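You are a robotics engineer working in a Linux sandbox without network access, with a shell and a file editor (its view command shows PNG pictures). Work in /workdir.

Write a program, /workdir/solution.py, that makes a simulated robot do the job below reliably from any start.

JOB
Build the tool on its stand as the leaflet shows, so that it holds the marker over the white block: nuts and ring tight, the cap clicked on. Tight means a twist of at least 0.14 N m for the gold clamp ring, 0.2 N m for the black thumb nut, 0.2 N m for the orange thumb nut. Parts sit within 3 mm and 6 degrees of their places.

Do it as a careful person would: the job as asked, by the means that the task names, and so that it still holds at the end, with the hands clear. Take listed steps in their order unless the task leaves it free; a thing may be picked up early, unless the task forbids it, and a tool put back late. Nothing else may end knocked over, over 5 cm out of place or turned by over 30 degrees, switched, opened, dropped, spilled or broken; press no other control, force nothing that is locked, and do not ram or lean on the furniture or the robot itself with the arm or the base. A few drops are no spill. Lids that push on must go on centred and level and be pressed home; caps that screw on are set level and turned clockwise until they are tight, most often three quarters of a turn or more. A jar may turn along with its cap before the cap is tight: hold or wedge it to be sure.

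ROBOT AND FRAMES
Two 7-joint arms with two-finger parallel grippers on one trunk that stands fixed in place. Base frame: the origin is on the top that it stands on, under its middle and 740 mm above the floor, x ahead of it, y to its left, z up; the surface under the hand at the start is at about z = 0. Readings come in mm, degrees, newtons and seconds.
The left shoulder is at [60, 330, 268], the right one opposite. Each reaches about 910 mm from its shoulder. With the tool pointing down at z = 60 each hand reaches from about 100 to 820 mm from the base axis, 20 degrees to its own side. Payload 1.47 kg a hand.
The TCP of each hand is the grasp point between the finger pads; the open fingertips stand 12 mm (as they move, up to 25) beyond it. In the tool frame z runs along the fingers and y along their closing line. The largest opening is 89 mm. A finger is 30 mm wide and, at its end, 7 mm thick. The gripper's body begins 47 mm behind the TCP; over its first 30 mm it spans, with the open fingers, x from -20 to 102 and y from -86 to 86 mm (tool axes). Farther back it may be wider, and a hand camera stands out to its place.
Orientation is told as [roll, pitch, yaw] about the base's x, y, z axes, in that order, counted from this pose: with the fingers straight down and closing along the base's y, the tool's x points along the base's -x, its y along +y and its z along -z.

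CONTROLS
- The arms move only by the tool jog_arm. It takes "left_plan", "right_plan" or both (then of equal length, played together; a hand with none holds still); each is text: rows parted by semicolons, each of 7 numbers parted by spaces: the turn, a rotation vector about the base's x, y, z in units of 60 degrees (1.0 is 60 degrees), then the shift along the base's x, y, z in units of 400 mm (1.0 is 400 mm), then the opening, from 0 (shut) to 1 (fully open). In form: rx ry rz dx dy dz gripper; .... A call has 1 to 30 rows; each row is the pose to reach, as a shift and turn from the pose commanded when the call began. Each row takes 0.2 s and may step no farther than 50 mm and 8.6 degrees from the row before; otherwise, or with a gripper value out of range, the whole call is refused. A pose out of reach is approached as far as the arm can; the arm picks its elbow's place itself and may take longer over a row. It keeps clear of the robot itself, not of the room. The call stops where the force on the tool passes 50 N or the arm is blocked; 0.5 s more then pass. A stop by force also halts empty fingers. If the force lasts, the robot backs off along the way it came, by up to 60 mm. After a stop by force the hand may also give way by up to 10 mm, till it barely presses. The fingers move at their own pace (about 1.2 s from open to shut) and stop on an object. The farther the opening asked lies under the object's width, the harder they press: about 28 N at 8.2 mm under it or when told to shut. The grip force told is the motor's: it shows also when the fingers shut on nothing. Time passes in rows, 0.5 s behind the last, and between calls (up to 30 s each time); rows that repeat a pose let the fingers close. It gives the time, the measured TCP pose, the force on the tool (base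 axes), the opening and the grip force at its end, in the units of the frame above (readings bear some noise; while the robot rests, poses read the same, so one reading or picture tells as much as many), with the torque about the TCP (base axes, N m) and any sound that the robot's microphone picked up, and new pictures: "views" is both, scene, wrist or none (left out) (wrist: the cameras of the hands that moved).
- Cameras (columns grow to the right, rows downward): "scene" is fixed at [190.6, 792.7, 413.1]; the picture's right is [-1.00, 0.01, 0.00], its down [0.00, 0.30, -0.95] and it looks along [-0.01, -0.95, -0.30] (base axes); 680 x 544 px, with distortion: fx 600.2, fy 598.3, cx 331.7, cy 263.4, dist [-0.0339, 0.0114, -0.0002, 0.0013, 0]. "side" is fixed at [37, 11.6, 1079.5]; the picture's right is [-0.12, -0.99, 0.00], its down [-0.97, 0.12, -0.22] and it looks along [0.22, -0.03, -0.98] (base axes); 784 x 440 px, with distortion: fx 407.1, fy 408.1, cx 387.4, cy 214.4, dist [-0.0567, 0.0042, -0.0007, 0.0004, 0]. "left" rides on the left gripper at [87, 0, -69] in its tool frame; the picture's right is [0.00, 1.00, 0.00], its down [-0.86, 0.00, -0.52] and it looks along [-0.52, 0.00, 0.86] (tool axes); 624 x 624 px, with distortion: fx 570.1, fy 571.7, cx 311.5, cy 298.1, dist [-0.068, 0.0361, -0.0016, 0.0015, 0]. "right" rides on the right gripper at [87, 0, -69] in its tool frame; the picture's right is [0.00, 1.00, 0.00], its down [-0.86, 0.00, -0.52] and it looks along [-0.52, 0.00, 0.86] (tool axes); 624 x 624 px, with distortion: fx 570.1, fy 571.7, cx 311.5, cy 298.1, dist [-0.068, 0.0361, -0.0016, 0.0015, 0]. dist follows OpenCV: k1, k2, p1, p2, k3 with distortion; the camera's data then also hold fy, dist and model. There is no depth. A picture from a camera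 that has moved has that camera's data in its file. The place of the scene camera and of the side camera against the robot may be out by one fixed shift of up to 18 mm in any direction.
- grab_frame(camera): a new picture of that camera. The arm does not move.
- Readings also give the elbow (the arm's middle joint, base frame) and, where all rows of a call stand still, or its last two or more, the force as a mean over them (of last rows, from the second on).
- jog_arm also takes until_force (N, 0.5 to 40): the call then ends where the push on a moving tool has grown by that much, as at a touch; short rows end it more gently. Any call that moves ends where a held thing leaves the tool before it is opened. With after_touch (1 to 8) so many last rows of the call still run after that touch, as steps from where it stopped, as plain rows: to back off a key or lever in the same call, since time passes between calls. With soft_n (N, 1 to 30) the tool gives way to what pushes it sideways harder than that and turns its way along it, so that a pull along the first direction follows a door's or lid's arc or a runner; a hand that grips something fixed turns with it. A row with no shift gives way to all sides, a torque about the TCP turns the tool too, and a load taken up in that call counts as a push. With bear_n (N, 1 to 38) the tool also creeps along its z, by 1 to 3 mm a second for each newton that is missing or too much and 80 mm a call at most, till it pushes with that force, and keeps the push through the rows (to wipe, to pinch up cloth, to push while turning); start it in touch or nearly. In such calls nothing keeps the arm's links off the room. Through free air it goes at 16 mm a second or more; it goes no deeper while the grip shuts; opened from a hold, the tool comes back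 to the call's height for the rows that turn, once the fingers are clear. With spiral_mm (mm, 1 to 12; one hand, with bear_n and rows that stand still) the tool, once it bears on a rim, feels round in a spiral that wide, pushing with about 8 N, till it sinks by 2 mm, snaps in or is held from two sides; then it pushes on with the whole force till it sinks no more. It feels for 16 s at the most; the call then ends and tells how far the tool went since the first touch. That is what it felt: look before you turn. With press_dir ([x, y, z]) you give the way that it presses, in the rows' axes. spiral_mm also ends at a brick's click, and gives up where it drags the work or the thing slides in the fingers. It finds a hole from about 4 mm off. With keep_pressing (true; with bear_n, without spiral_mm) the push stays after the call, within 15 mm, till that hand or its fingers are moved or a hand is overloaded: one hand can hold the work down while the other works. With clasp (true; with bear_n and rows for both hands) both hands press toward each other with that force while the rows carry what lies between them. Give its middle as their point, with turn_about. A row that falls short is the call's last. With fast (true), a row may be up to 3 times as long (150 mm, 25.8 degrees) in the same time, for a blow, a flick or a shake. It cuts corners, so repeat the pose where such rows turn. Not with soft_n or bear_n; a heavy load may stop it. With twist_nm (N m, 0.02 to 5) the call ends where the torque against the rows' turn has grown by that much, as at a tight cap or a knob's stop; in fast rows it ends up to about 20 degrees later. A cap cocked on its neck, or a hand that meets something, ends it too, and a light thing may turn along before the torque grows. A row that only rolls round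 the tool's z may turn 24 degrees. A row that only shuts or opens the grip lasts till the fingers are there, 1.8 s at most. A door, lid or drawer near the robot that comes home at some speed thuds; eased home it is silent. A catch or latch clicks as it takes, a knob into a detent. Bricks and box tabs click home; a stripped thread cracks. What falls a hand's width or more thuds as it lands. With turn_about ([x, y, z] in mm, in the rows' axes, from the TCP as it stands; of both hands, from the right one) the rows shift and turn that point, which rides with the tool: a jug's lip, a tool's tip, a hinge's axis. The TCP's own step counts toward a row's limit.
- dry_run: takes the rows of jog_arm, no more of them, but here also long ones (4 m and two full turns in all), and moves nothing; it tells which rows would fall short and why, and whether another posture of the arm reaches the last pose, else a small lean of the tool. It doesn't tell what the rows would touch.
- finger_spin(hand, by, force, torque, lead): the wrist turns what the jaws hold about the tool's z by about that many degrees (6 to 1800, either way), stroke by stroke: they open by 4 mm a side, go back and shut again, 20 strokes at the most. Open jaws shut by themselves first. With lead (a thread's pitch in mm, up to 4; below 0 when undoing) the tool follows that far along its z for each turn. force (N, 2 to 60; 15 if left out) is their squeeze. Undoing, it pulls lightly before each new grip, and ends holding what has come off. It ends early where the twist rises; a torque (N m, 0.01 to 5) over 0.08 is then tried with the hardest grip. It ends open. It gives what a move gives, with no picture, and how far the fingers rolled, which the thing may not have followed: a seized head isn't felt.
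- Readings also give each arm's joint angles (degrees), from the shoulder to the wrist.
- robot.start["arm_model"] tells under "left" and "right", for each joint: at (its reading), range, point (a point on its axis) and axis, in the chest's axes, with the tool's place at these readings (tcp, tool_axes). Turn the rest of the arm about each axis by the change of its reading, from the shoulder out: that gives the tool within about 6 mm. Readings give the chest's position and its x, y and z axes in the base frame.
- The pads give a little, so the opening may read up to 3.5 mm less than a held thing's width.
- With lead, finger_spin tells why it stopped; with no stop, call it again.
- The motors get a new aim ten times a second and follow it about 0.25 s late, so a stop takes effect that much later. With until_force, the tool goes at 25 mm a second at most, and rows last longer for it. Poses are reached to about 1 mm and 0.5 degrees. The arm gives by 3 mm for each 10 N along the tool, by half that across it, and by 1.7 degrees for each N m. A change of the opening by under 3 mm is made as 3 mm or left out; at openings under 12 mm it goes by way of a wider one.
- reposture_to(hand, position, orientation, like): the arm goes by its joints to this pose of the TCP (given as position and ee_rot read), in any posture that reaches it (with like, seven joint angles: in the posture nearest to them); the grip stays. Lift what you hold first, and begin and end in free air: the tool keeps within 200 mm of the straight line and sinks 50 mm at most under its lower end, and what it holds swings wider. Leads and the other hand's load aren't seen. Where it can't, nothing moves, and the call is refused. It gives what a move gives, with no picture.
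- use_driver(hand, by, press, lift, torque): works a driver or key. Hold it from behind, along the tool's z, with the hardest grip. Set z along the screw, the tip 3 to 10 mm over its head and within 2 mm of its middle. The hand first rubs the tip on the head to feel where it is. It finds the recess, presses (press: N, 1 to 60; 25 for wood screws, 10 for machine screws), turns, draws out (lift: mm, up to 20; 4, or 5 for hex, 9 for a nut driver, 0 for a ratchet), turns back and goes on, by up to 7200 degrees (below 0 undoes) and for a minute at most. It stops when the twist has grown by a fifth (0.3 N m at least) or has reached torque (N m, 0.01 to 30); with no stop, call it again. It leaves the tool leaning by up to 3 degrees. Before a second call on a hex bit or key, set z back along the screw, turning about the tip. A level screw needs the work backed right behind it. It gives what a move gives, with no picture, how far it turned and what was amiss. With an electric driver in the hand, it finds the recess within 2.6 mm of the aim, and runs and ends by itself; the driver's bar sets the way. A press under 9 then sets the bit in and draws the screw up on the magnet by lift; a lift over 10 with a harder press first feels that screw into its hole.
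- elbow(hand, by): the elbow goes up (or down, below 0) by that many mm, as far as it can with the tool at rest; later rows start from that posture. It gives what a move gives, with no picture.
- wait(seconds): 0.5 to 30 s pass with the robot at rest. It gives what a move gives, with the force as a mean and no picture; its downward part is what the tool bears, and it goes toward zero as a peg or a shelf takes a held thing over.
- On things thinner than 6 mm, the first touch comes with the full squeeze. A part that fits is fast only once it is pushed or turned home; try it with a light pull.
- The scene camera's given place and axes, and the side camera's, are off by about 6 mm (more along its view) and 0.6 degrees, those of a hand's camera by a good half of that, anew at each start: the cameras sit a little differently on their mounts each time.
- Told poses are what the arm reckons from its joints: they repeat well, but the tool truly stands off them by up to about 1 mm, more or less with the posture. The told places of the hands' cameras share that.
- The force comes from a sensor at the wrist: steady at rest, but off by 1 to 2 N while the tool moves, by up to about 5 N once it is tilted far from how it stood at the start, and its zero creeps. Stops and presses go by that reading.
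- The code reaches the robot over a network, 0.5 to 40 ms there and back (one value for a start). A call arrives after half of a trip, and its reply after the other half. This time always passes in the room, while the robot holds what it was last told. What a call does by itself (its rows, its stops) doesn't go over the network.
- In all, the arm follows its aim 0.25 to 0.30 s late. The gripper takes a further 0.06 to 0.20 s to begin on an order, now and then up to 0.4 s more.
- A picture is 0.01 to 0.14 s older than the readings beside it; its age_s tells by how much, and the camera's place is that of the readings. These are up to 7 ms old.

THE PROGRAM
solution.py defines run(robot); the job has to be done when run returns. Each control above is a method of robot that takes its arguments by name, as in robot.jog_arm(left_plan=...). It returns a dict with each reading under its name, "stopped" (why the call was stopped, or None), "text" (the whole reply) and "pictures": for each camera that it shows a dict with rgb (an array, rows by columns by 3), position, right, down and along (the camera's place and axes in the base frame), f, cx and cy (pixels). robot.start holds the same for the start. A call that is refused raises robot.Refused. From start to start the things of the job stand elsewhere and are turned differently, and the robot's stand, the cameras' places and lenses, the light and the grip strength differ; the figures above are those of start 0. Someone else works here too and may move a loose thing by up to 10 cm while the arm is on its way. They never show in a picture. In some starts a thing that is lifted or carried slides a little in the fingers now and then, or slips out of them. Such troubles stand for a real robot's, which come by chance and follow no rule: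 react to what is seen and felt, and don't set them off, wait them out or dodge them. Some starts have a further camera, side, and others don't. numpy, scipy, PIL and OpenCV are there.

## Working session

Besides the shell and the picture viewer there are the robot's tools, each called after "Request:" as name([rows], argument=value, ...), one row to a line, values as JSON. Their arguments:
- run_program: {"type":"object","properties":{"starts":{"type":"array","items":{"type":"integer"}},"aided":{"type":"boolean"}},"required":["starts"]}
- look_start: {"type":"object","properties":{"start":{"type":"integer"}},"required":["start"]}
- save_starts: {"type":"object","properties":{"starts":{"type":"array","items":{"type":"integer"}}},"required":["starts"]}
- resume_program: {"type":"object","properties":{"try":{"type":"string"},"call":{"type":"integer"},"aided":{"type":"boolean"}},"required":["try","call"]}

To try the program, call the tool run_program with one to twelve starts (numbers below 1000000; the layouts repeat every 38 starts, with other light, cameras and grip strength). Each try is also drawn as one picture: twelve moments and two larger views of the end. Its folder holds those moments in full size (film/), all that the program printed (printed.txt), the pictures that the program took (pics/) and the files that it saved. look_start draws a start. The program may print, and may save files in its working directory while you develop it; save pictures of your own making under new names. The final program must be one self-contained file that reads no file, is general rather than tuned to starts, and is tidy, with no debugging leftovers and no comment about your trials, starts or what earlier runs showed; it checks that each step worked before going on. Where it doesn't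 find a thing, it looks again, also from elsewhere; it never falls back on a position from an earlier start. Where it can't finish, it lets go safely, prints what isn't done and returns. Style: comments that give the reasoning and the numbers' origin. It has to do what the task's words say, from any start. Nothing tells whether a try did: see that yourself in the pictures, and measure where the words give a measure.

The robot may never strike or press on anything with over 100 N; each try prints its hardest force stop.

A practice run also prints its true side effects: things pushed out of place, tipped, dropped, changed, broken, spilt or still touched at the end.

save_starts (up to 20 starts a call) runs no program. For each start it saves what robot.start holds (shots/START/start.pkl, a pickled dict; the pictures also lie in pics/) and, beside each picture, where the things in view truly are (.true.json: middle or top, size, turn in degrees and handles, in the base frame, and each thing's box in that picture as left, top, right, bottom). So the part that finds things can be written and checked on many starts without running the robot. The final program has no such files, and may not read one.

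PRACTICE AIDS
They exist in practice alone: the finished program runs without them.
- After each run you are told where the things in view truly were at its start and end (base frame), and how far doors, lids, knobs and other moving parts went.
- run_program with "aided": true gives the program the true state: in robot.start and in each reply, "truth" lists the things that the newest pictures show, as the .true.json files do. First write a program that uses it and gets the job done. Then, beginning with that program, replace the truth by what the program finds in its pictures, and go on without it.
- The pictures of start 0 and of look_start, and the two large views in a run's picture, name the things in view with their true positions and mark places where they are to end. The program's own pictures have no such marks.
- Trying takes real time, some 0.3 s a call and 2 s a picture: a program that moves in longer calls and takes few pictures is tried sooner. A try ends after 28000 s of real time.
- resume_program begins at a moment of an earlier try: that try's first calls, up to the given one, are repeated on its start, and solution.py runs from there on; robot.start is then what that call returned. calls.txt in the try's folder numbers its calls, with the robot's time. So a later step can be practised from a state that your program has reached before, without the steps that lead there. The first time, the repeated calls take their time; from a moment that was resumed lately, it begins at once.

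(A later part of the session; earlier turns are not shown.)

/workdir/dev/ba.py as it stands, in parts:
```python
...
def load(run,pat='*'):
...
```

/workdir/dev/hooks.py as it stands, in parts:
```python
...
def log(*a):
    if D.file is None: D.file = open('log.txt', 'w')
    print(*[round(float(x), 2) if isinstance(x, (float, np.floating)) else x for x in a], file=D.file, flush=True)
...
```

View /workdir/view/a.png

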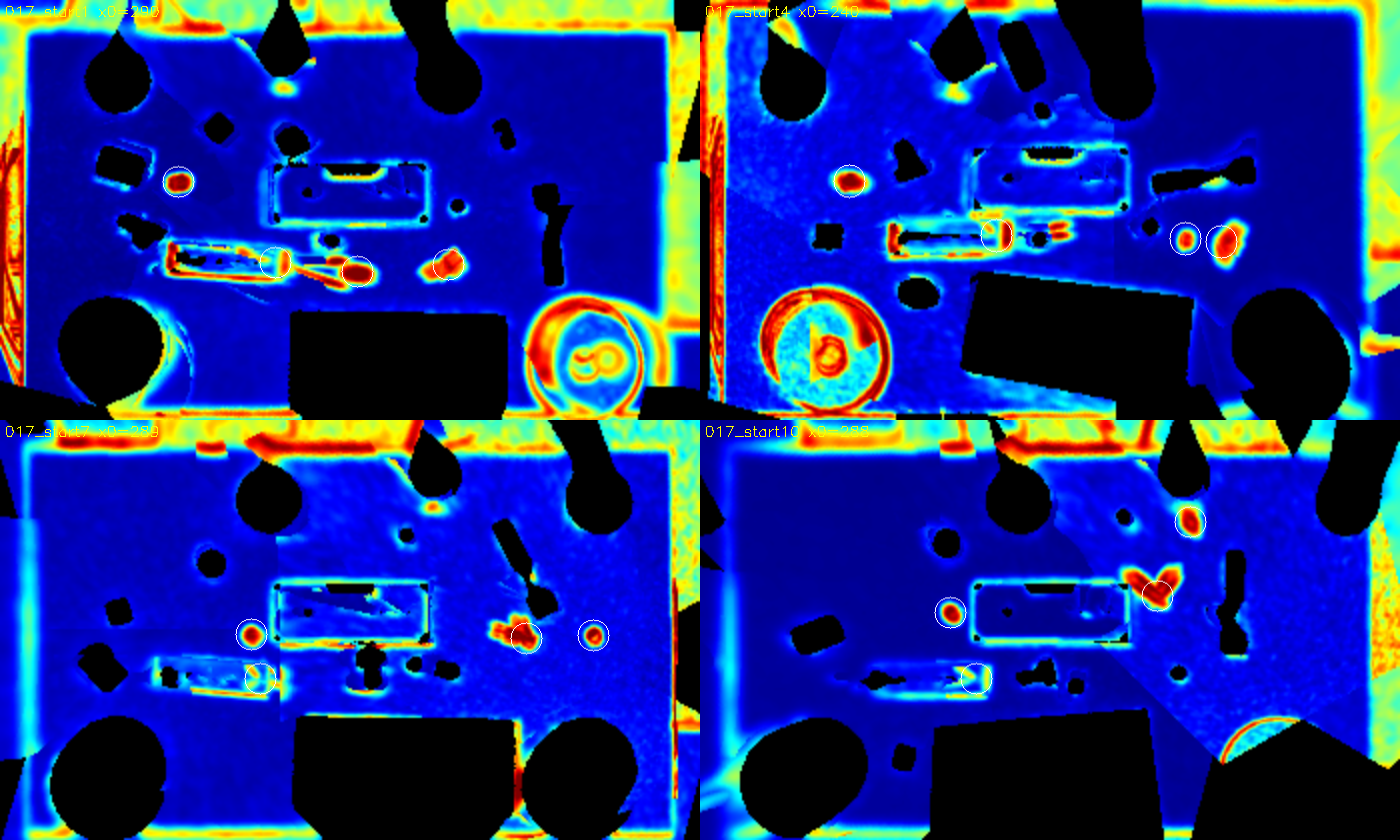

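```bash
cd /workdir && python - <<'E'
import re,glob,collections,numpy as np,pickle
R=collections.defaultdict(list)
for f in glob.glob('runs/01[6-9]*/log.txt')+glob.glob('runs/02[0-3]*/log.txt'):
    for l in open(f):
        m=re.match(r'\s+fit (\w+) (.*) sup ([\d.]+) d \[(.*?)\] \[(.*?)\]',l)
        if m: R[m[1],m[2]].append([float(m[3])]+[float(x) for x in (m[4]+' '+m[5]).split()])
for (w,k),v in sorted(R.items()):
    v=np.array(v)
    if w in('relocate','do_step','measure_hold'): print(w[:7],k,len(v),'sup',np.sort(v[:,0])[:4],'med %.2f'%np.median(v[:,0]),'xy %.1f'%np.hypot(v[:,1],v[:,2]).max(),'' if w=='relocate' else 'z %.1f..%.1f rot %.1f'%(v[:,3].min(),v[:,3].max(),abs(v[:,4:]).max()))
for s in (1,3,4,5,6,7,9,10):
    st=pickle.load(open(f'runs/017_start{s}/state_0.pkl','rb')); S=[t for t in st['things'] if t['kind']=='stand'][0]['pose']
    print(s,S[:2,3].round(),[(t['kind'],(t['pose'][:2,3]-S[:2,3]).round().tolist()) for t in st['things'] if t['kind'] in('spool','easel')])
E
grep -h "    search" runs/017*/log.txt runs/023*/log.txt | cut -c1-100
```

```text
do_step black nut 3 sup [0.79 0.89 0.93] med 0.89 xy 0.5 z 0.5..1.3 rot 0.8
do_step block 5 sup [0.73 0.77 0.77 0.79] med 0.77 xy 1.1 z -0.0..0.8 rot 3.2
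do_step body 2 sup [0.8  0.82] med 0.81 xy 0.4 z 0.5..1.2 rot 2.9
do_step carriage 1 sup [0.83] med 0.83 xy 0.4 z 0.3..0.3 rot 0.3
do_step marker 2 sup [0.2  0.58] med 0.39 xy 0.1 z -1.4..0.6 rot 2.7
do_step mount 5 sup [0.83 0.84 0.87 0.92] med 0.87 xy 0.7 z -0.1..1.0 rot 0.5
do_step orange nut 1 sup [0.84] med 0.84 xy 0.6 z 3.2..3.2 rot 0.3
do_step plate 1 sup [0.94] med 0.94 xy 0.3 z -0.3..-0.3 rot 2.7
do_step post 7 sup [0.75 0.75 0.77 0.79] med 0.79 xy 0.7 z 0.6..1.7 rot 0.4
do_step ring 1 sup [0.55] med 0.55 xy 1.3 z 1.9..1.9 rot 3.7
do_step rod 2 sup [0.77 0.83] med 0.80 xy 0.2 z 0.7..1.1 rot 0.4
do_step spring 2 sup [0.69 0.82] med 0.75 xy 0.7 z -0.6..-0.2 rot 0.5
measure black nut 4 sup [0.77 0.79 0.82 0.85] med 0.80 xy 0.1 z -0.0..-0.0 rot 0.3
measure block 7 sup [0.54 0.55 0.64 0.65] med 0.65 xy 0.7 z -0.1..0.0 rot 1.8
measure body 3 sup [0.72 0.77 0.77] med 0.77 xy 1.3 z -0.0..-0.0 rot 2.2
measure cap 1 sup [0.59] med 0.59 xy 0.0 z 0.0..0.0 rot 0.1
measure carriage 1 sup [0.88] med 0.88 xy 0.1 z 0.0..0.0 rot 0.1
measure marker 3 sup [0.58 0.63 0.74] med 0.63 xy 0.2 z -0.0..-0.0 rot 0.2
measure mount 7 sup [0.6  0.63 0.67 0.68] med 0.68 xy 0.5 z -0.3..-0.0 rot 0.3
measure orange nut 1 sup [0.84] med 0.84 xy 0.0 z -0.0..-0.0 rot 0.2
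measure plate 1 sup [0.97] med 0.97 xy 0.1 z 0.1..0.1 rot 0.1
measure post 8 sup [0.48 0.74 0.8  0.83] med 0.83 xy 0.3 z -0.1..0.1 rot 0.8
measure ring 2 sup [0.72 0.82] med 0.77 xy 0.1 z -0.0..-0.0 rot 0.4
relocat black nut 10 sup [0.43 0.79 0.79 0.81] med 0.82 xy 1.7 
relocat block 11 sup [0.74 0.83 0.83 0.84] med 0.87 xy 2.0 
relocat body 9 sup [0.68 0.73 0.73 0.75] med 0.75 xy 1.6 
relocat cap 8 sup [0.3  0.59 0.62 0.64] med 0.65 xy 3.1 
relocat carriage 7 sup [0.85 0.87 0.87 0.88] med 0.88 xy 2.9 
relocat marker 9 sup [0.7  0.73 0.75 0.75] med 0.76 xy 0.6 
relocat mount 17 sup [0.23 0.44 0.85 0.85] med 0.90 xy 3.9 
relocat orange nut 7 sup [0.92 0.92 0.94 0.96] med 0.96 xy 2.3 
relocat plate 7 sup [0.92 0.98 0.99 0.99] med 0.99 xy 2.9 
relocat post 19 sup [0.79 0.8  0.8  0.8 ] med 0.82 xy 2.1 
relocat rack 48 sup [0.81 0.81 0.82 0.88] med 0.95 xy 5.0 
relocat ring 8 sup [0.64 0.65 0.74 0.75] med 0.84 xy 4.0 
1 [290. 136.] [('easel', [245.0, 95.0]), ('spool', [313.0, -480.0])]
3 [291.  36.] [('easel', [234.0, 100.0]), ('spool', [313.0, 462.0]), ('spool', [313.0, -473.0])]
4 [240. 186.] [('easel', [204.0, 72.0]), ('spool', [312.0, 463.0])]
5 [289. -65.] [('easel', [238.0, 118.0]), ('spool', [313.0, -472.0])]
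6 [291. 136.] [('easel', [222.0, 3.0]), ('spool', [310.0, -472.0])]
7 [ 289. -166.] [('easel', [217.0, 108.0]), ('spool', [315.0, 470.0]), ('spool', [312.0, -472.0])]
9 [ 240. -113.] [('easel', [225.0, 75.0]), ('spool', [313.0, -472.0]), ('spool', [310.0, 465.0])]
10 [ 289. -264.] [('easel', [215.0, -21.0]), ('spool', [313.0, -468.0])]
    search black nut 30 [(0.88, [2.5, -1.8])]
    search mount 30 [(0.43, [-3.9, -2.1])]
    search mount 30 [(0.38, [-10.4, -1.9]), (0.31, [-0.1, 16.1])]
```

```bash
cd /workdir && ls -la src dev && wc -l src/*.py && cat src/a_head.py src/b_shapes.py
```

```text
dev:
total 208
drwxr-xr-x  2 agent agent 4096 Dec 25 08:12 .
drwxr-xr-x 10 agent agent 4096 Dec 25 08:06 ..
-rw-r--r--  1 agent agent 3533 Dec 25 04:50 ba.py
-rw-r--r--  1 agent agent 2135 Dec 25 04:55 base.py
-rwxr-xr-x  1 agent agent  153 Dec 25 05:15 build.sh
-rw-r--r--  1 agent agent 3504 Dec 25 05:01 dims.npy
-rw-r--r--  1 agent agent 8820 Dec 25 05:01 dims.py
-rw-r--r--  1 agent agent 3504 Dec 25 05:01 dims_v1.npy
-rw-r--r--  1 agent agent  888 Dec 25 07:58 drops.py
-rw-r--r--  1 agent agent  409 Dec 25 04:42 e1.py
-rw-r--r--  1 agent agent 2771 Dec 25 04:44 e2.py
-rw-r--r--  1 agent agent 1392 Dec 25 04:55 e3.py
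-rw-r--r--  1 agent agent  850 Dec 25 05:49 e4.py
-rw-r--r--  1 agent agent  812 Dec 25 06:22 e5.py
-rw-r--r--  1 agent agent 1143 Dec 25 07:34 e6.py
-rw-r--r--  1 agent agent 1143 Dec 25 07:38 e7.py
-rw-r--r--  1 agent agent 3884 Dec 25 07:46 e8.py
-rw-r--r--  1 agent agent  204 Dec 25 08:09 edit.py
-rw-r--r--  1 agent agent 2011 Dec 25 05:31 fake.py
-rw-r--r--  1 agent agent 2506 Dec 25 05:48 fing.py
-rw-r--r--  1 agent agent 1057 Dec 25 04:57 grip.py
-rw-r--r--  1 agent agent 4384 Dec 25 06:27 hooks.py
-rw-r--r--  1 agent agent 1313 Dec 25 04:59 leaf.py
-rwxr-xr-x  1 agent agent  312 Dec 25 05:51 lg.sh
-rw-r--r--  1 agent agent 2313 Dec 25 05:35 lib.py
-rw-r--r--  1 agent agent  538 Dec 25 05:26 mk.py
-rw-r--r--  1 agent agent  757 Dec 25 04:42 mont.py
-rw-r--r--  1 agent agent  856 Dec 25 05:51 r1.py
-rw-r--r--  1 agent agent 1390 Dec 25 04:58 room.py
-rw-r--r--  1 agent agent 1455 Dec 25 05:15 s1.py
-rw-r--r--  1 agent agent  942 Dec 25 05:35 sf.py
-rw-r--r--  1 agent agent  406 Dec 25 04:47 show.py
-rw-r--r--  1 agent agent 1142 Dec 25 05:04 t1.py
-rw-r--r--  1 agent agent  645 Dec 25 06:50 t10.py
-rw-r--r--  1 agent agent  692 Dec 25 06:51 t11.py
-rw-r--r--  1 agent agent  444 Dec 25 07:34 t12.py
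-rw-r--r--  1 agent agent 1428 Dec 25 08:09 t13.py
-rw-r--r--  1 agent agent 1346 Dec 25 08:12 t14.py
-rw-r--r--  1 agent agent 1032 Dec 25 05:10 t2.py
-rw-r--r--  1 agent agent  979 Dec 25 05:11 t3.py
-rw-r--r--  1 agent agent  137 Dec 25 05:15 t4.py
-rw-r--r--  1 agent agent  721 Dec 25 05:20 t5.py
-rw-r--r--  1 agent agent 1142 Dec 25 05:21 t6.py
-rw-r--r--  1 agent agent  343 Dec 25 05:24 t7.py
-rw-r--r--  1 agent agent 1476 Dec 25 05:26 t8.py
-rw-r--r--  1 agent agent  406 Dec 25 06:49 t9.py
-rw-r--r--  1 agent agent 4357 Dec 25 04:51 tri.py
-rw-r--r--  1 agent agent 3528 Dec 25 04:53 vis0.py

src:
total 116
drwxr-xr-x  2 agent agent  4096 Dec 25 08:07 .
drwxr-xr-x 10 agent agent  4096 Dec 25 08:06 ..
-rw-r--r--  1 agent agent  3950 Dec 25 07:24 a_head.py
-rw-r--r--  1 agent agent 13298 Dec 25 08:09 b_shapes.py
-rw-r--r--  1 agent agent 18506 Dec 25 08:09 c_vision.py
-rw-r--r--  1 agent agent  7973 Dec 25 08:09 c_wander.py
-rw-r--r--  1 agent agent  5528 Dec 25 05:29 d_arm.py
-rw-r--r--  1 agent agent 14465 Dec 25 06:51 e_hand.py
-rw-r--r--  1 agent agent  9399 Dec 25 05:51 f_survey.py
-rw-r--r--  1 agent agent  7866 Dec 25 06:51 g_plan.py
-rw-r--r--  1 agent agent 12966 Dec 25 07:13 h_job.py
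  123 src/a_head.py
  350 src/b_shapes.py
  347 src/c_vision.py
  143 src/c_wander.py
  106 src/d_arm.py
  305 src/e_hand.py
  176 src/f_survey.py
  146 src/g_plan.py
  296 src/h_job.py
 1992 total
"""Build the marker tool on its test stand, in the leaflet's order.

The hand cameras find every part by fitting a wire model of it to the edges in
their pictures. Each part is picked from above, measured again in the fingers,
set on its place with a watch on the force, and then checked in a picture.

Units are mm, degrees and newtons. A pose is a 4 x 4 matrix. The sizes of the
parts, the gripper and the furniture were measured in close hand-camera
pictures taken from several sides.
"""
import collections
import functools
import itertools

import cv2
import numpy as np
from numpy.linalg import inv as inverse
from scipy import fft
from scipy.spatial import ConvexHull, cKDTree
from scipy.spatial.transform import Rotation


class Trouble(Exception):
    """A move or a check went wrong; the step may be tried again."""


# ---------------------------------------------------------------- geometry

def pose(x=0.0, y=0.0, z=0.0, yaw=0.0, pitch=0.0, roll=0.0):
    T = np.eye(4)
    T[:3, :3] = Rotation.from_euler("xyz", [roll, pitch, yaw], degrees=True).as_matrix()
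    T[:3, 3] = x, y, z
    return T


def carry(T, points):
    return np.asarray(points, float) @ T[:3, :3].T + T[:3, 3]


def shifted(T, x=0.0, y=0.0, z=0.0):
    """T moved along the base's axes."""
    out = T.copy()
    out[:3, 3] += x, y, z
    return out


def twisted(T, twist, centre):
    """T turned about a point by twist[3:] (a rotation vector in radians) and moved by twist[:3]."""
    step = np.eye(4)
    step[:3, :3] = Rotation.from_rotvec(twist[3:]).as_matrix()
    step[:3, 3] = centre - step[:3, :3] @ centre + twist[:3]
    return step @ T


def turned(T, yaw, centre):
    """T turned about the upright through a point."""
    return twisted(T, np.array([0, 0, 0, 0, 0, np.radians(yaw)]), np.asarray(centre, float))


def turn_between(A, B):
    """The rotation vector (degrees, base axes) that takes A's axes to B's."""
    return Rotation.from_matrix(B[:3, :3] @ A[:3, :3].T).as_rotvec(degrees=True)


def yaw_of(T):
    return np.degrees(np.arctan2(T[1, 0], T[0, 0]))


def tilt_of(T):
    return np.degrees(np.arccos(np.clip(T[2, 2], -1, 1)))


def wrap(angle, period=360.0):
    return (angle + period / 2) % period - period / 2


def norm(v):
    return np.linalg.norm(v, axis=-1)


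def rectangle(x0, x1, y0, y1, z):
    return np.array([(x0, y0, z), (x1, y0, z), (x1, y1, z), (x0, y1, z)], float)


def hoop(r, z, count=16):
    a = np.arange(count) * 2 * np.pi / count
    return np.c_[r * np.cos(a), r * np.sin(a), np.full(count, z)]


def skin_of(corners, gap):
    """Points all over the convex hull of some corners, about a gap apart."""
    points = []
    for triangle in corners[ConvexHull(corners).simplices]:
        count = int(norm(triangle - np.roll(triangle, 1, 0)).max() / gap) + 1
        i, j = np.triu_indices(count + 1)
        points.append(np.c_[i, j - i, count - j] / count @ triangle)
    points = np.concatenate(points)
    return np.r_[corners, points[np.unique((points / gap).round(), axis=0, return_index=True)[1]]]


def faces_of(corners):
    """The planes (outward normal, offset) of the convex hull of some points."""
    return np.unique(ConvexHull(corners).equations.round(4), axis=0)


def blocked(solids, points, eye, slack=0.3):
    """Which points are hidden from the eye by convex solids, each shrunk by the slack."""
    hidden = np.zeros(len(points), bool)
    for faces in solids:
        height = points @ faces[:, :3].T + faces[:, 3] + slack
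        rate = (eye - points) @ faces[:, :3].T
        at = -height / np.where(rate == 0, 1e-9, rate)
        hidden |= np.where(rate >= 0, at, 1).min(1) > np.where(rate < 0, at, 0).max(1).clip(0)
    return hidden


DOWN = pose(pitch=180)      # the tool's axes with the fingers straight down


def tool_pose(point, yaw, pitch=0.0):
    """Fingers down at a point; yaw is the way the hand's camera faces."""
    return pose(*point, yaw=yaw, pitch=pitch) @ DOWN


# ---------------------------------------------------------------- wire models

class Shape:
    """A rigid thing in its own frame: points along its edges, and convex solids that hide them.

    Every point has a tangent and a weight. A point with a radius lies on a
    cylinder's axis and stands for the cylinder's outline, wherever the eye is.
    """

    def __init__(self, gap=1.5):
        self.gap = gap
        self.rows = np.zeros((0, 8))
        self.corners = []

    def line(self, a, b, weight=1.0, radius=0.0):
        a, b = np.array(a, float), np.array(b, float)
        count = max(2, round(norm(b - a) / self.gap))
        rows = np.tile(np.r_[a, (b - a) / norm(b - a), radius, weight], (count, 1))
        rows[:, :3] += np.outer(np.arange(1, count + 1) / (count + 1), b - a)
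        self.rows = np.r_[self.rows, rows]

    def loop(self, points, weight=1.0):
        for a, b in zip(points, np.roll(points, -1, 0)):
            self.line(a, b, weight)

    def circle(self, x, y, z, r, weight=1.0):
        a = np.linspace(0, 2 * np.pi, max(24, round(2 * np.pi * r / self.gap)), endpoint=False)
        zero = 0 * a
        self.rows = np.r_[self.rows, np.c_[x + r * np.cos(a), y + r * np.sin(a), z + zero,
                                           -np.sin(a), np.cos(a), zero, zero, weight + zero]]

    def box(self, x0, x1, y0, y1, z0, z1, foot=0.3):
        """The foot counts less, as the shadow on the table blurs it."""
        low, high = rectangle(x0, x1, y0, y1, z0), rectangle(x0, x1, y0, y1, z1)
        self.loop(low, foot)
        self.loop(high)
        for a, b in zip(low, high):
            self.line(a, b)
        self.corners.append(np.r_[low, high])

    def cylinder(self, x, y, r, z0, z1, top=1.0, foot=0.3, side=1.0):
        for sign in (-1, 1):
            self.line((x, y, z0), (x, y, z1), side, sign * r)
        self.circle(x, y, z0, r, foot)
        self.circle(x, y, z1, r, top)
        self.corners.append(np.r_[hoop(r, z0), hoop(r, z1)] + (x, y, 0))

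    def pin(self, x, y, r, z0, z1):
        """A stud or rod: its end tapers over 2.5 mm to half its width."""
        self.cylinder(x, y, r, z0, z1 - 2.5, top=0, foot=0)
        self.circle(x, y, z1, r / 2, 0.3)

    def edges(self):
        return self.rows[self.rows[:, 7] > 0]

    def solids(self):
        return [faces_of(c) for c in self.corners]

    def skins(self):
        return [skin_of(c, 2.5 * self.gap) for c in self.corners]

    def skin(self):
        return np.concatenate(self.skins)

    def bounds(self):
        """The box round each solid, as its lowest and highest corner."""
        return np.array([(c.min(0), c.max(0)) for c in self.corners])

    def middle(self):
        return (self.bounds.min((0, 1)) + self.bounds.max((0, 1))) / 2

    def radius(self):
        return norm(self.skin - self.middle).max()

    def outline(self, eye):
        """The edge points as they appear from an eye given in the shape's frame."""
        point, tangent, radius = self.edges[:, :3], self.edges[:, 3:6], self.edges[:, 6]
        across = eye - point
        across -= tangent * (across * tangent).sum(1)[:, None]
        distance = np.maximum(norm(across), np.abs(radius) + 1)
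        across /= distance[:, None]
        sine = np.abs(radius) / distance
        return (point + (radius * np.sqrt(1 - sine ** 2))[:, None] * np.cross(tangent, across)
                + (np.abs(radius) * sine)[:, None] * across)


STUDS = (-115.0, -60.0)     # along the stand, whose x runs from the studs to the peg
STUD_TOP = 107.0
PEG = 85.0
PLATE_TOP = 12.0


def stand_shape():
    s = Shape(2.5)
    s.box(-154.3, 154.3, -59.2, 59.2, 0, PLATE_TOP, foot=0)
    s.loop(rectangle(-45, 45, -53, -37, PLATE_TOP + 0.2), 1.5)       # the label
    s.loop(rectangle(-42, 42, -47, -43, PLATE_TOP + 0.2), 0)         # its print
    for x, y in itertools.product((-144, 144), (-49, 49)):
        s.circle(x, y, PLATE_TOP + 0.5, 4.5, 0.3)                   # the screws
    for x in STUDS:
        s.cylinder(x, 0, 2.7, PLATE_TOP, 92, top=0, foot=0, side=0.5)
        s.pin(x, 0, 2.9, 92, STUD_TOP)
    s.box(PEG - 8, PEG + 8, -6, 6, PLATE_TOP, 18)
    return s


def rack_shape():
    s = Shape(2.5)
    s.box(-115, 115, -29.9, 29.9, 0, 20, foot=0)
    s.cylinder(90, 0, 13.9, 20, 60)                                  # the marker's cup
    for x in (-95, -55):
        s.circle(x, 0, 20, 3.3, 0)                                   # the rods' holes
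    for x in (-20, 15, 50):
        s.cylinder(x, 0, 2.5, 20, 28, top=0, foot=0, side=0)         # the pegs
    return s


def easel_shape():
    """The leaflet, 428 mm wide, leans back at 60 degrees on a foot 190 mm deep."""
    s = Shape(4)
    sheet = np.array([(0, -214, 3), (0, 214, 3), (150, 214, 265), (150, -214, 265)], float)
    s.loop(sheet)
    s.corners.append(np.r_[sheet, sheet + (0, 0, 5), rectangle(0, 190, -214, 214, 0)])
    return s


def spool_shape():
    s = Shape(4)
    s.cylinder(0, 0, 100, 0, 70, side=0)
    return s


def trunk_shape():
    """The robot's fixed parts: the camera mast, which leans back, and a column under each shoulder."""
    s = Shape(3)
    s.cylinder(0, 0, 48, 0, 100)
    s.box(-118, 76, -27, 27, 100, 124)
    s.corners.append(np.r_[hoop(20, 124), hoop(20, 900) - (215, 0, 0)])
    for y in (-330, 330):
        s.cylinder(60, y, 64, 0, 14)
        s.cylinder(60, y, 49, 14, 315)
    return s


def walls_shape():
    """From the stand's middle, in the base's axes: the back wall is 460 mm on, the side wall 915 mm right."""
    s = Shape(12)
    s.box(445, 446, -900, 900, 0, 800)
    s.box(-700, 445, -901, -900, 0, 800)
    return s


def mount_shape():
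    s = Shape()
    s.cylinder(0, 0, 27.8, 0, 9.9, top=0.5, foot=0.5)
    s.cylinder(0, 0, 24.5, 20, 24.3, foot=0)
    s.box(-11.05, 11.05, -8.05, 8.05, 24.3, 33.2, foot=0.5)          # the key for the block
    return s


def block_shape():
    """Its ends slope, and its top is a wave across the width; two stripes lie near the +x end."""
    s = Shape(2)
    profile = [(-27, 30.2), (-20, 32.2), (-13.5, 35.2), (-7, 38.2), (0, 40.2), (7, 40.2),
               (13.5, 38.9), (20, 37.5), (27, 37)]
    ends = [np.array([(sign * (45 - 0.255 * z), y, z) for y, z in [(-27, 0)] + profile + [(27, 0)]])
            for sign in (-1, 1)]
    for end in ends:
        for k in range(len(end) - 1):
            s.line(end[k], end[k + 1], 1.0 if k in (0, len(end) - 2) else 0.3)
        s.line(end[0], end[-1], 0.6)
    for k in (0, 1, -2, -1):
        s.line(ends[0][k], ends[1][k], 0.6 if k in (0, -1) else 1.0)
    s.corners.append(np.concatenate([end[[0, 1, 6, -2, -1]] for end in ends]))
    return s


def post_shape():
    """A 25 mm profile with a slot in each face and a bore."""
    s = Shape(1.2)
    for quarter, y in itertools.product(range(4), (-1, 1)):
        T = pose(yaw=90 * quarter)
        for a, b, weight in (((12.45, 3 * y, 75), (12.45, 11.4 * y, 75), 1),
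                             ((12.45, 3 * y, 0), (12.45, 11.4 * y, 0), 0.3),
                             ((7.15, 0, 75), (7.15, 2.6 * y, 75), 1),
                             ((7.15, 2.9 * y, 75), (10.2, 5.6 * y, 75), 1),
                             ((12.45, 3 * y, 0), (12.45, 3 * y, 75), 0.25),
                             ((12.45, 11.4 * y, 0), (12.45, 11.4 * y, 75), 0.25)):
            s.line(*carry(T, [a, b]), weight)
    s.circle(0, 0, 75, 3.15)
    s.corners.append(np.r_[rectangle(-12.45, 12.45, -11.4, 11.4, 0), rectangle(-11.4, 11.4, -12.45, 12.45, 0),
                           rectangle(-12.45, 12.45, -11.4, 11.4, 75), rectangle(-11.4, 11.4, -12.45, 12.45, 75)])
    return s


BAR_HOLES = (-84.6, -29.6)  # along the body, whose x runs from the bar to the foot
ROD_HOLE = (78.4, 14.0)
COLUMN_STUD = 57.4


def body_shape():
    s = Shape(2)
    s.box(-101.4, -10.9, -16.85, 16.85, 0, 13.8)                     # bar
    s.box(64.3, 101.3, -23.9, 23.9, 0, 23.8)                         # foot
    s.box(50.6, 64.3, -11.4, 11.4, 0, 88.8)                          # column
    s.pin(COLUMN_STUD, 0, 2.95, 88.8, 108)
    for x in BAR_HOLES:
        s.circle(x, 0, 13.8, 3.3)
    for y in (-1, 1):
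        s.circle(ROD_HOLE[0], y * ROD_HOLE[1], 23.8, 3.1)
        s.line((-10.9, 8.85 * y, 14.9), (50.6, 8.85 * y, 69.4))      # strut
        s.line((0, 8.85 * y, 1.9), (50.6, 8.85 * y, 46.7))
    s.corners.append(np.array([(x, y, z) for y in (-8.85, 8.85)
                               for x, z in ((-10.9, 0), (-10.9, 14.9), (50.6, 69.4), (50.6, 46.7), (-2, 0))]))
    return s


def nut_shape():
    s = Shape(1.2)
    s.cylinder(0, 0, 12.9, 5, 14.3, foot=0.15)
    s.circle(0, 0, 15, 3.2, 1.5)
    s.cylinder(0, 0, 7, 0, 5, top=0, foot=1, side=0.5)               # the steel hub
    s.circle(0, 0, 0, 3.2, 1.5)
    return s


def ring_shape():
    s = Shape(1.2)
    s.cylinder(0, 0, 13.4, 0.5, 14, top=0, foot=0.15, side=0.5)
    s.circle(0, 0, 15.2, 13.0)
    s.circle(0, 0, 15.2, 6.2, 1.5)
    s.circle(0, 0, 0, 9.7, 1.5)                                      # the thread's mouth
    return s


CARRIAGE_HOLES = -25.7
HOLDER = 23.3


def carriage_shape():
    s = Shape()
    s.box(-36.5, -13.9, -23.85, 23.85, 0, 29.7)                      # sliding block
    s.box(-13.9, 14, -8.8, 8.8, 0, 25.5)                             # arm
    s.cylinder(HOLDER, 0, 13, 0, 29.9)
    s.cylinder(HOLDER, 0, 9.45, 29.9, 36)                            # the thread for the ring
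    s.circle(HOLDER, 0, 36, 7.05)
    for y in (-1, 1):
        s.circle(CARRIAGE_HOLES, y * ROD_HOLE[1], 29.7, 3.3)
    return s


def plate_shape():
    s = Shape()
    s.box(-22, 22, -24, 24, 0, 11.9)
    for x, y in ((-11, 0), (10, -14), (10, 14)):
        s.circle(x, y, 11.9, 3.35)
    return s


def rod_shape():
    s = Shape()
    s.cylinder(0, 0, 3, 2, 93, top=0, foot=0)
    for z in (0.5, 94.5):
        s.circle(0, 0, z, 2, 0.3)
    return s


def spring_shape():
    s = Shape()
    s.cylinder(0, 0, 5.2, 0, 34, top=0.5, foot=0.5)
    return s


def marker_shape():
    """From the tip up: nib, cone, barrel with its collar, and the red end that takes the cap."""
    s = Shape()
    s.cylinder(0, 0, 2.3, 0, 7, top=0.3, foot=0.3)
    s.cylinder(0, 0, 3.3, 7, 15, top=0, foot=0)
    s.cylinder(0, 0, 5.2, 15, 37, top=0, foot=0.5)
    for z, r in ((26, 5.2), (30, 5.2), (63, 6.1), (65, 6.1)):        # red bands
        s.circle(0, 0, z, r)
    s.cylinder(0, 0, 6.85, 37, 40, top=0.5, foot=0.5)
    s.cylinder(0, 0, 6.1, 40, 97, foot=0)
    s.cylinder(0, 0, 5.1, 97, 121, top=0, foot=0)
    s.circle(0, 0, 122, 4.8)
    return s


def cap_shape():
    s = Shape()
    s.cylinder(0, 0, 7.3, 0, 47.5, top=0, foot=1)
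    s.circle(0, 0, 0, 5.4, 1.5)                                      # its mouth
    s.circle(0, 0, 49, 6.4)
    return s


SHAPES = {"stand": stand_shape(), "rack": rack_shape(), "easel": easel_shape(), "spool": spool_shape(),
          "trunk": trunk_shape(), "walls": walls_shape(), "mount": mount_shape(),
          "block": block_shape(), "post": post_shape(), "body": body_shape(), "black nut": nut_shape(),
          "orange nut": nut_shape(), "ring": ring_shape(), "carriage": carriage_shape(),
          "plate": plate_shape(), "rod": rod_shape(), "spring": spring_shape(), "marker": marker_shape(),
          "cap": cap_shape()}

FULL_OPENING = 88.8


def fingertip(opening):
    """How far the tips stand beyond the TCP: each finger swings on a 55 mm link."""
    return np.sqrt(55 ** 2 - (opening / 2 - 9) ** 2) - 30


def open_fingers_shape():
    """The outline of the fully open fingers against the table, in the tool frame."""
    s = Shape(0.6)
    for y in (-1, 1):
        s.line((-15.55, 44.9 * y, -12), (-15.55, 44.9 * y, 9))       # the pad's far edge
        s.line((-12, 44.9 * y, 11.95), (12, 44.9 * y, 11.95))        # the pad's end
        s.line((15, 46.4 * y, 11.03), (15, 50.4 * y, 11.03), 3)      # the finger's end
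        s.line((15, 52.06 * y, 6), (15, 52.06 * y, 11))              # its outer edge
    s.middle = np.zeros(3)
    return s


OPEN_FINGERS = open_fingers_shape()


def hand_boxes(opening):
    """Boxes (lowest and highest corner, tool frame) round the gripper; the first two are the pads."""
    half, tip = opening / 2, fingertip(opening)
    finger = [((-15.5, half, tip - 41), (15.5, half + 6.5, tip)),
              ((-10, half + 6.5, tip - 41), (10, half + 14, tip - 7)),
              ((-15, min(half + 2, 30), -47), (15, half + 22, tip - 39)),
              ((-9, half + 10, -75), (9, 54 + 0.39 * opening, tip - 56))]
    boxes = []
    for low, high in finger:
        boxes += [(low, high), ((low[0], -high[1], low[2]), (high[0], -low[1], high[2]))]
    return np.array(boxes + [((-22, -53, -80), (31, 53, -47)),       # palm
                             ((-38, -53, -230), (38, 53, -80)),      # housing and flange
                             ((-57, -18, -121), (-30, 18, -81)),     # box on the far side
                             ((38, -8, -128), (80, 8, -85)),         # stalk
                             ((73, -16, -101), (112, 16, -64))], float)      # camera
```

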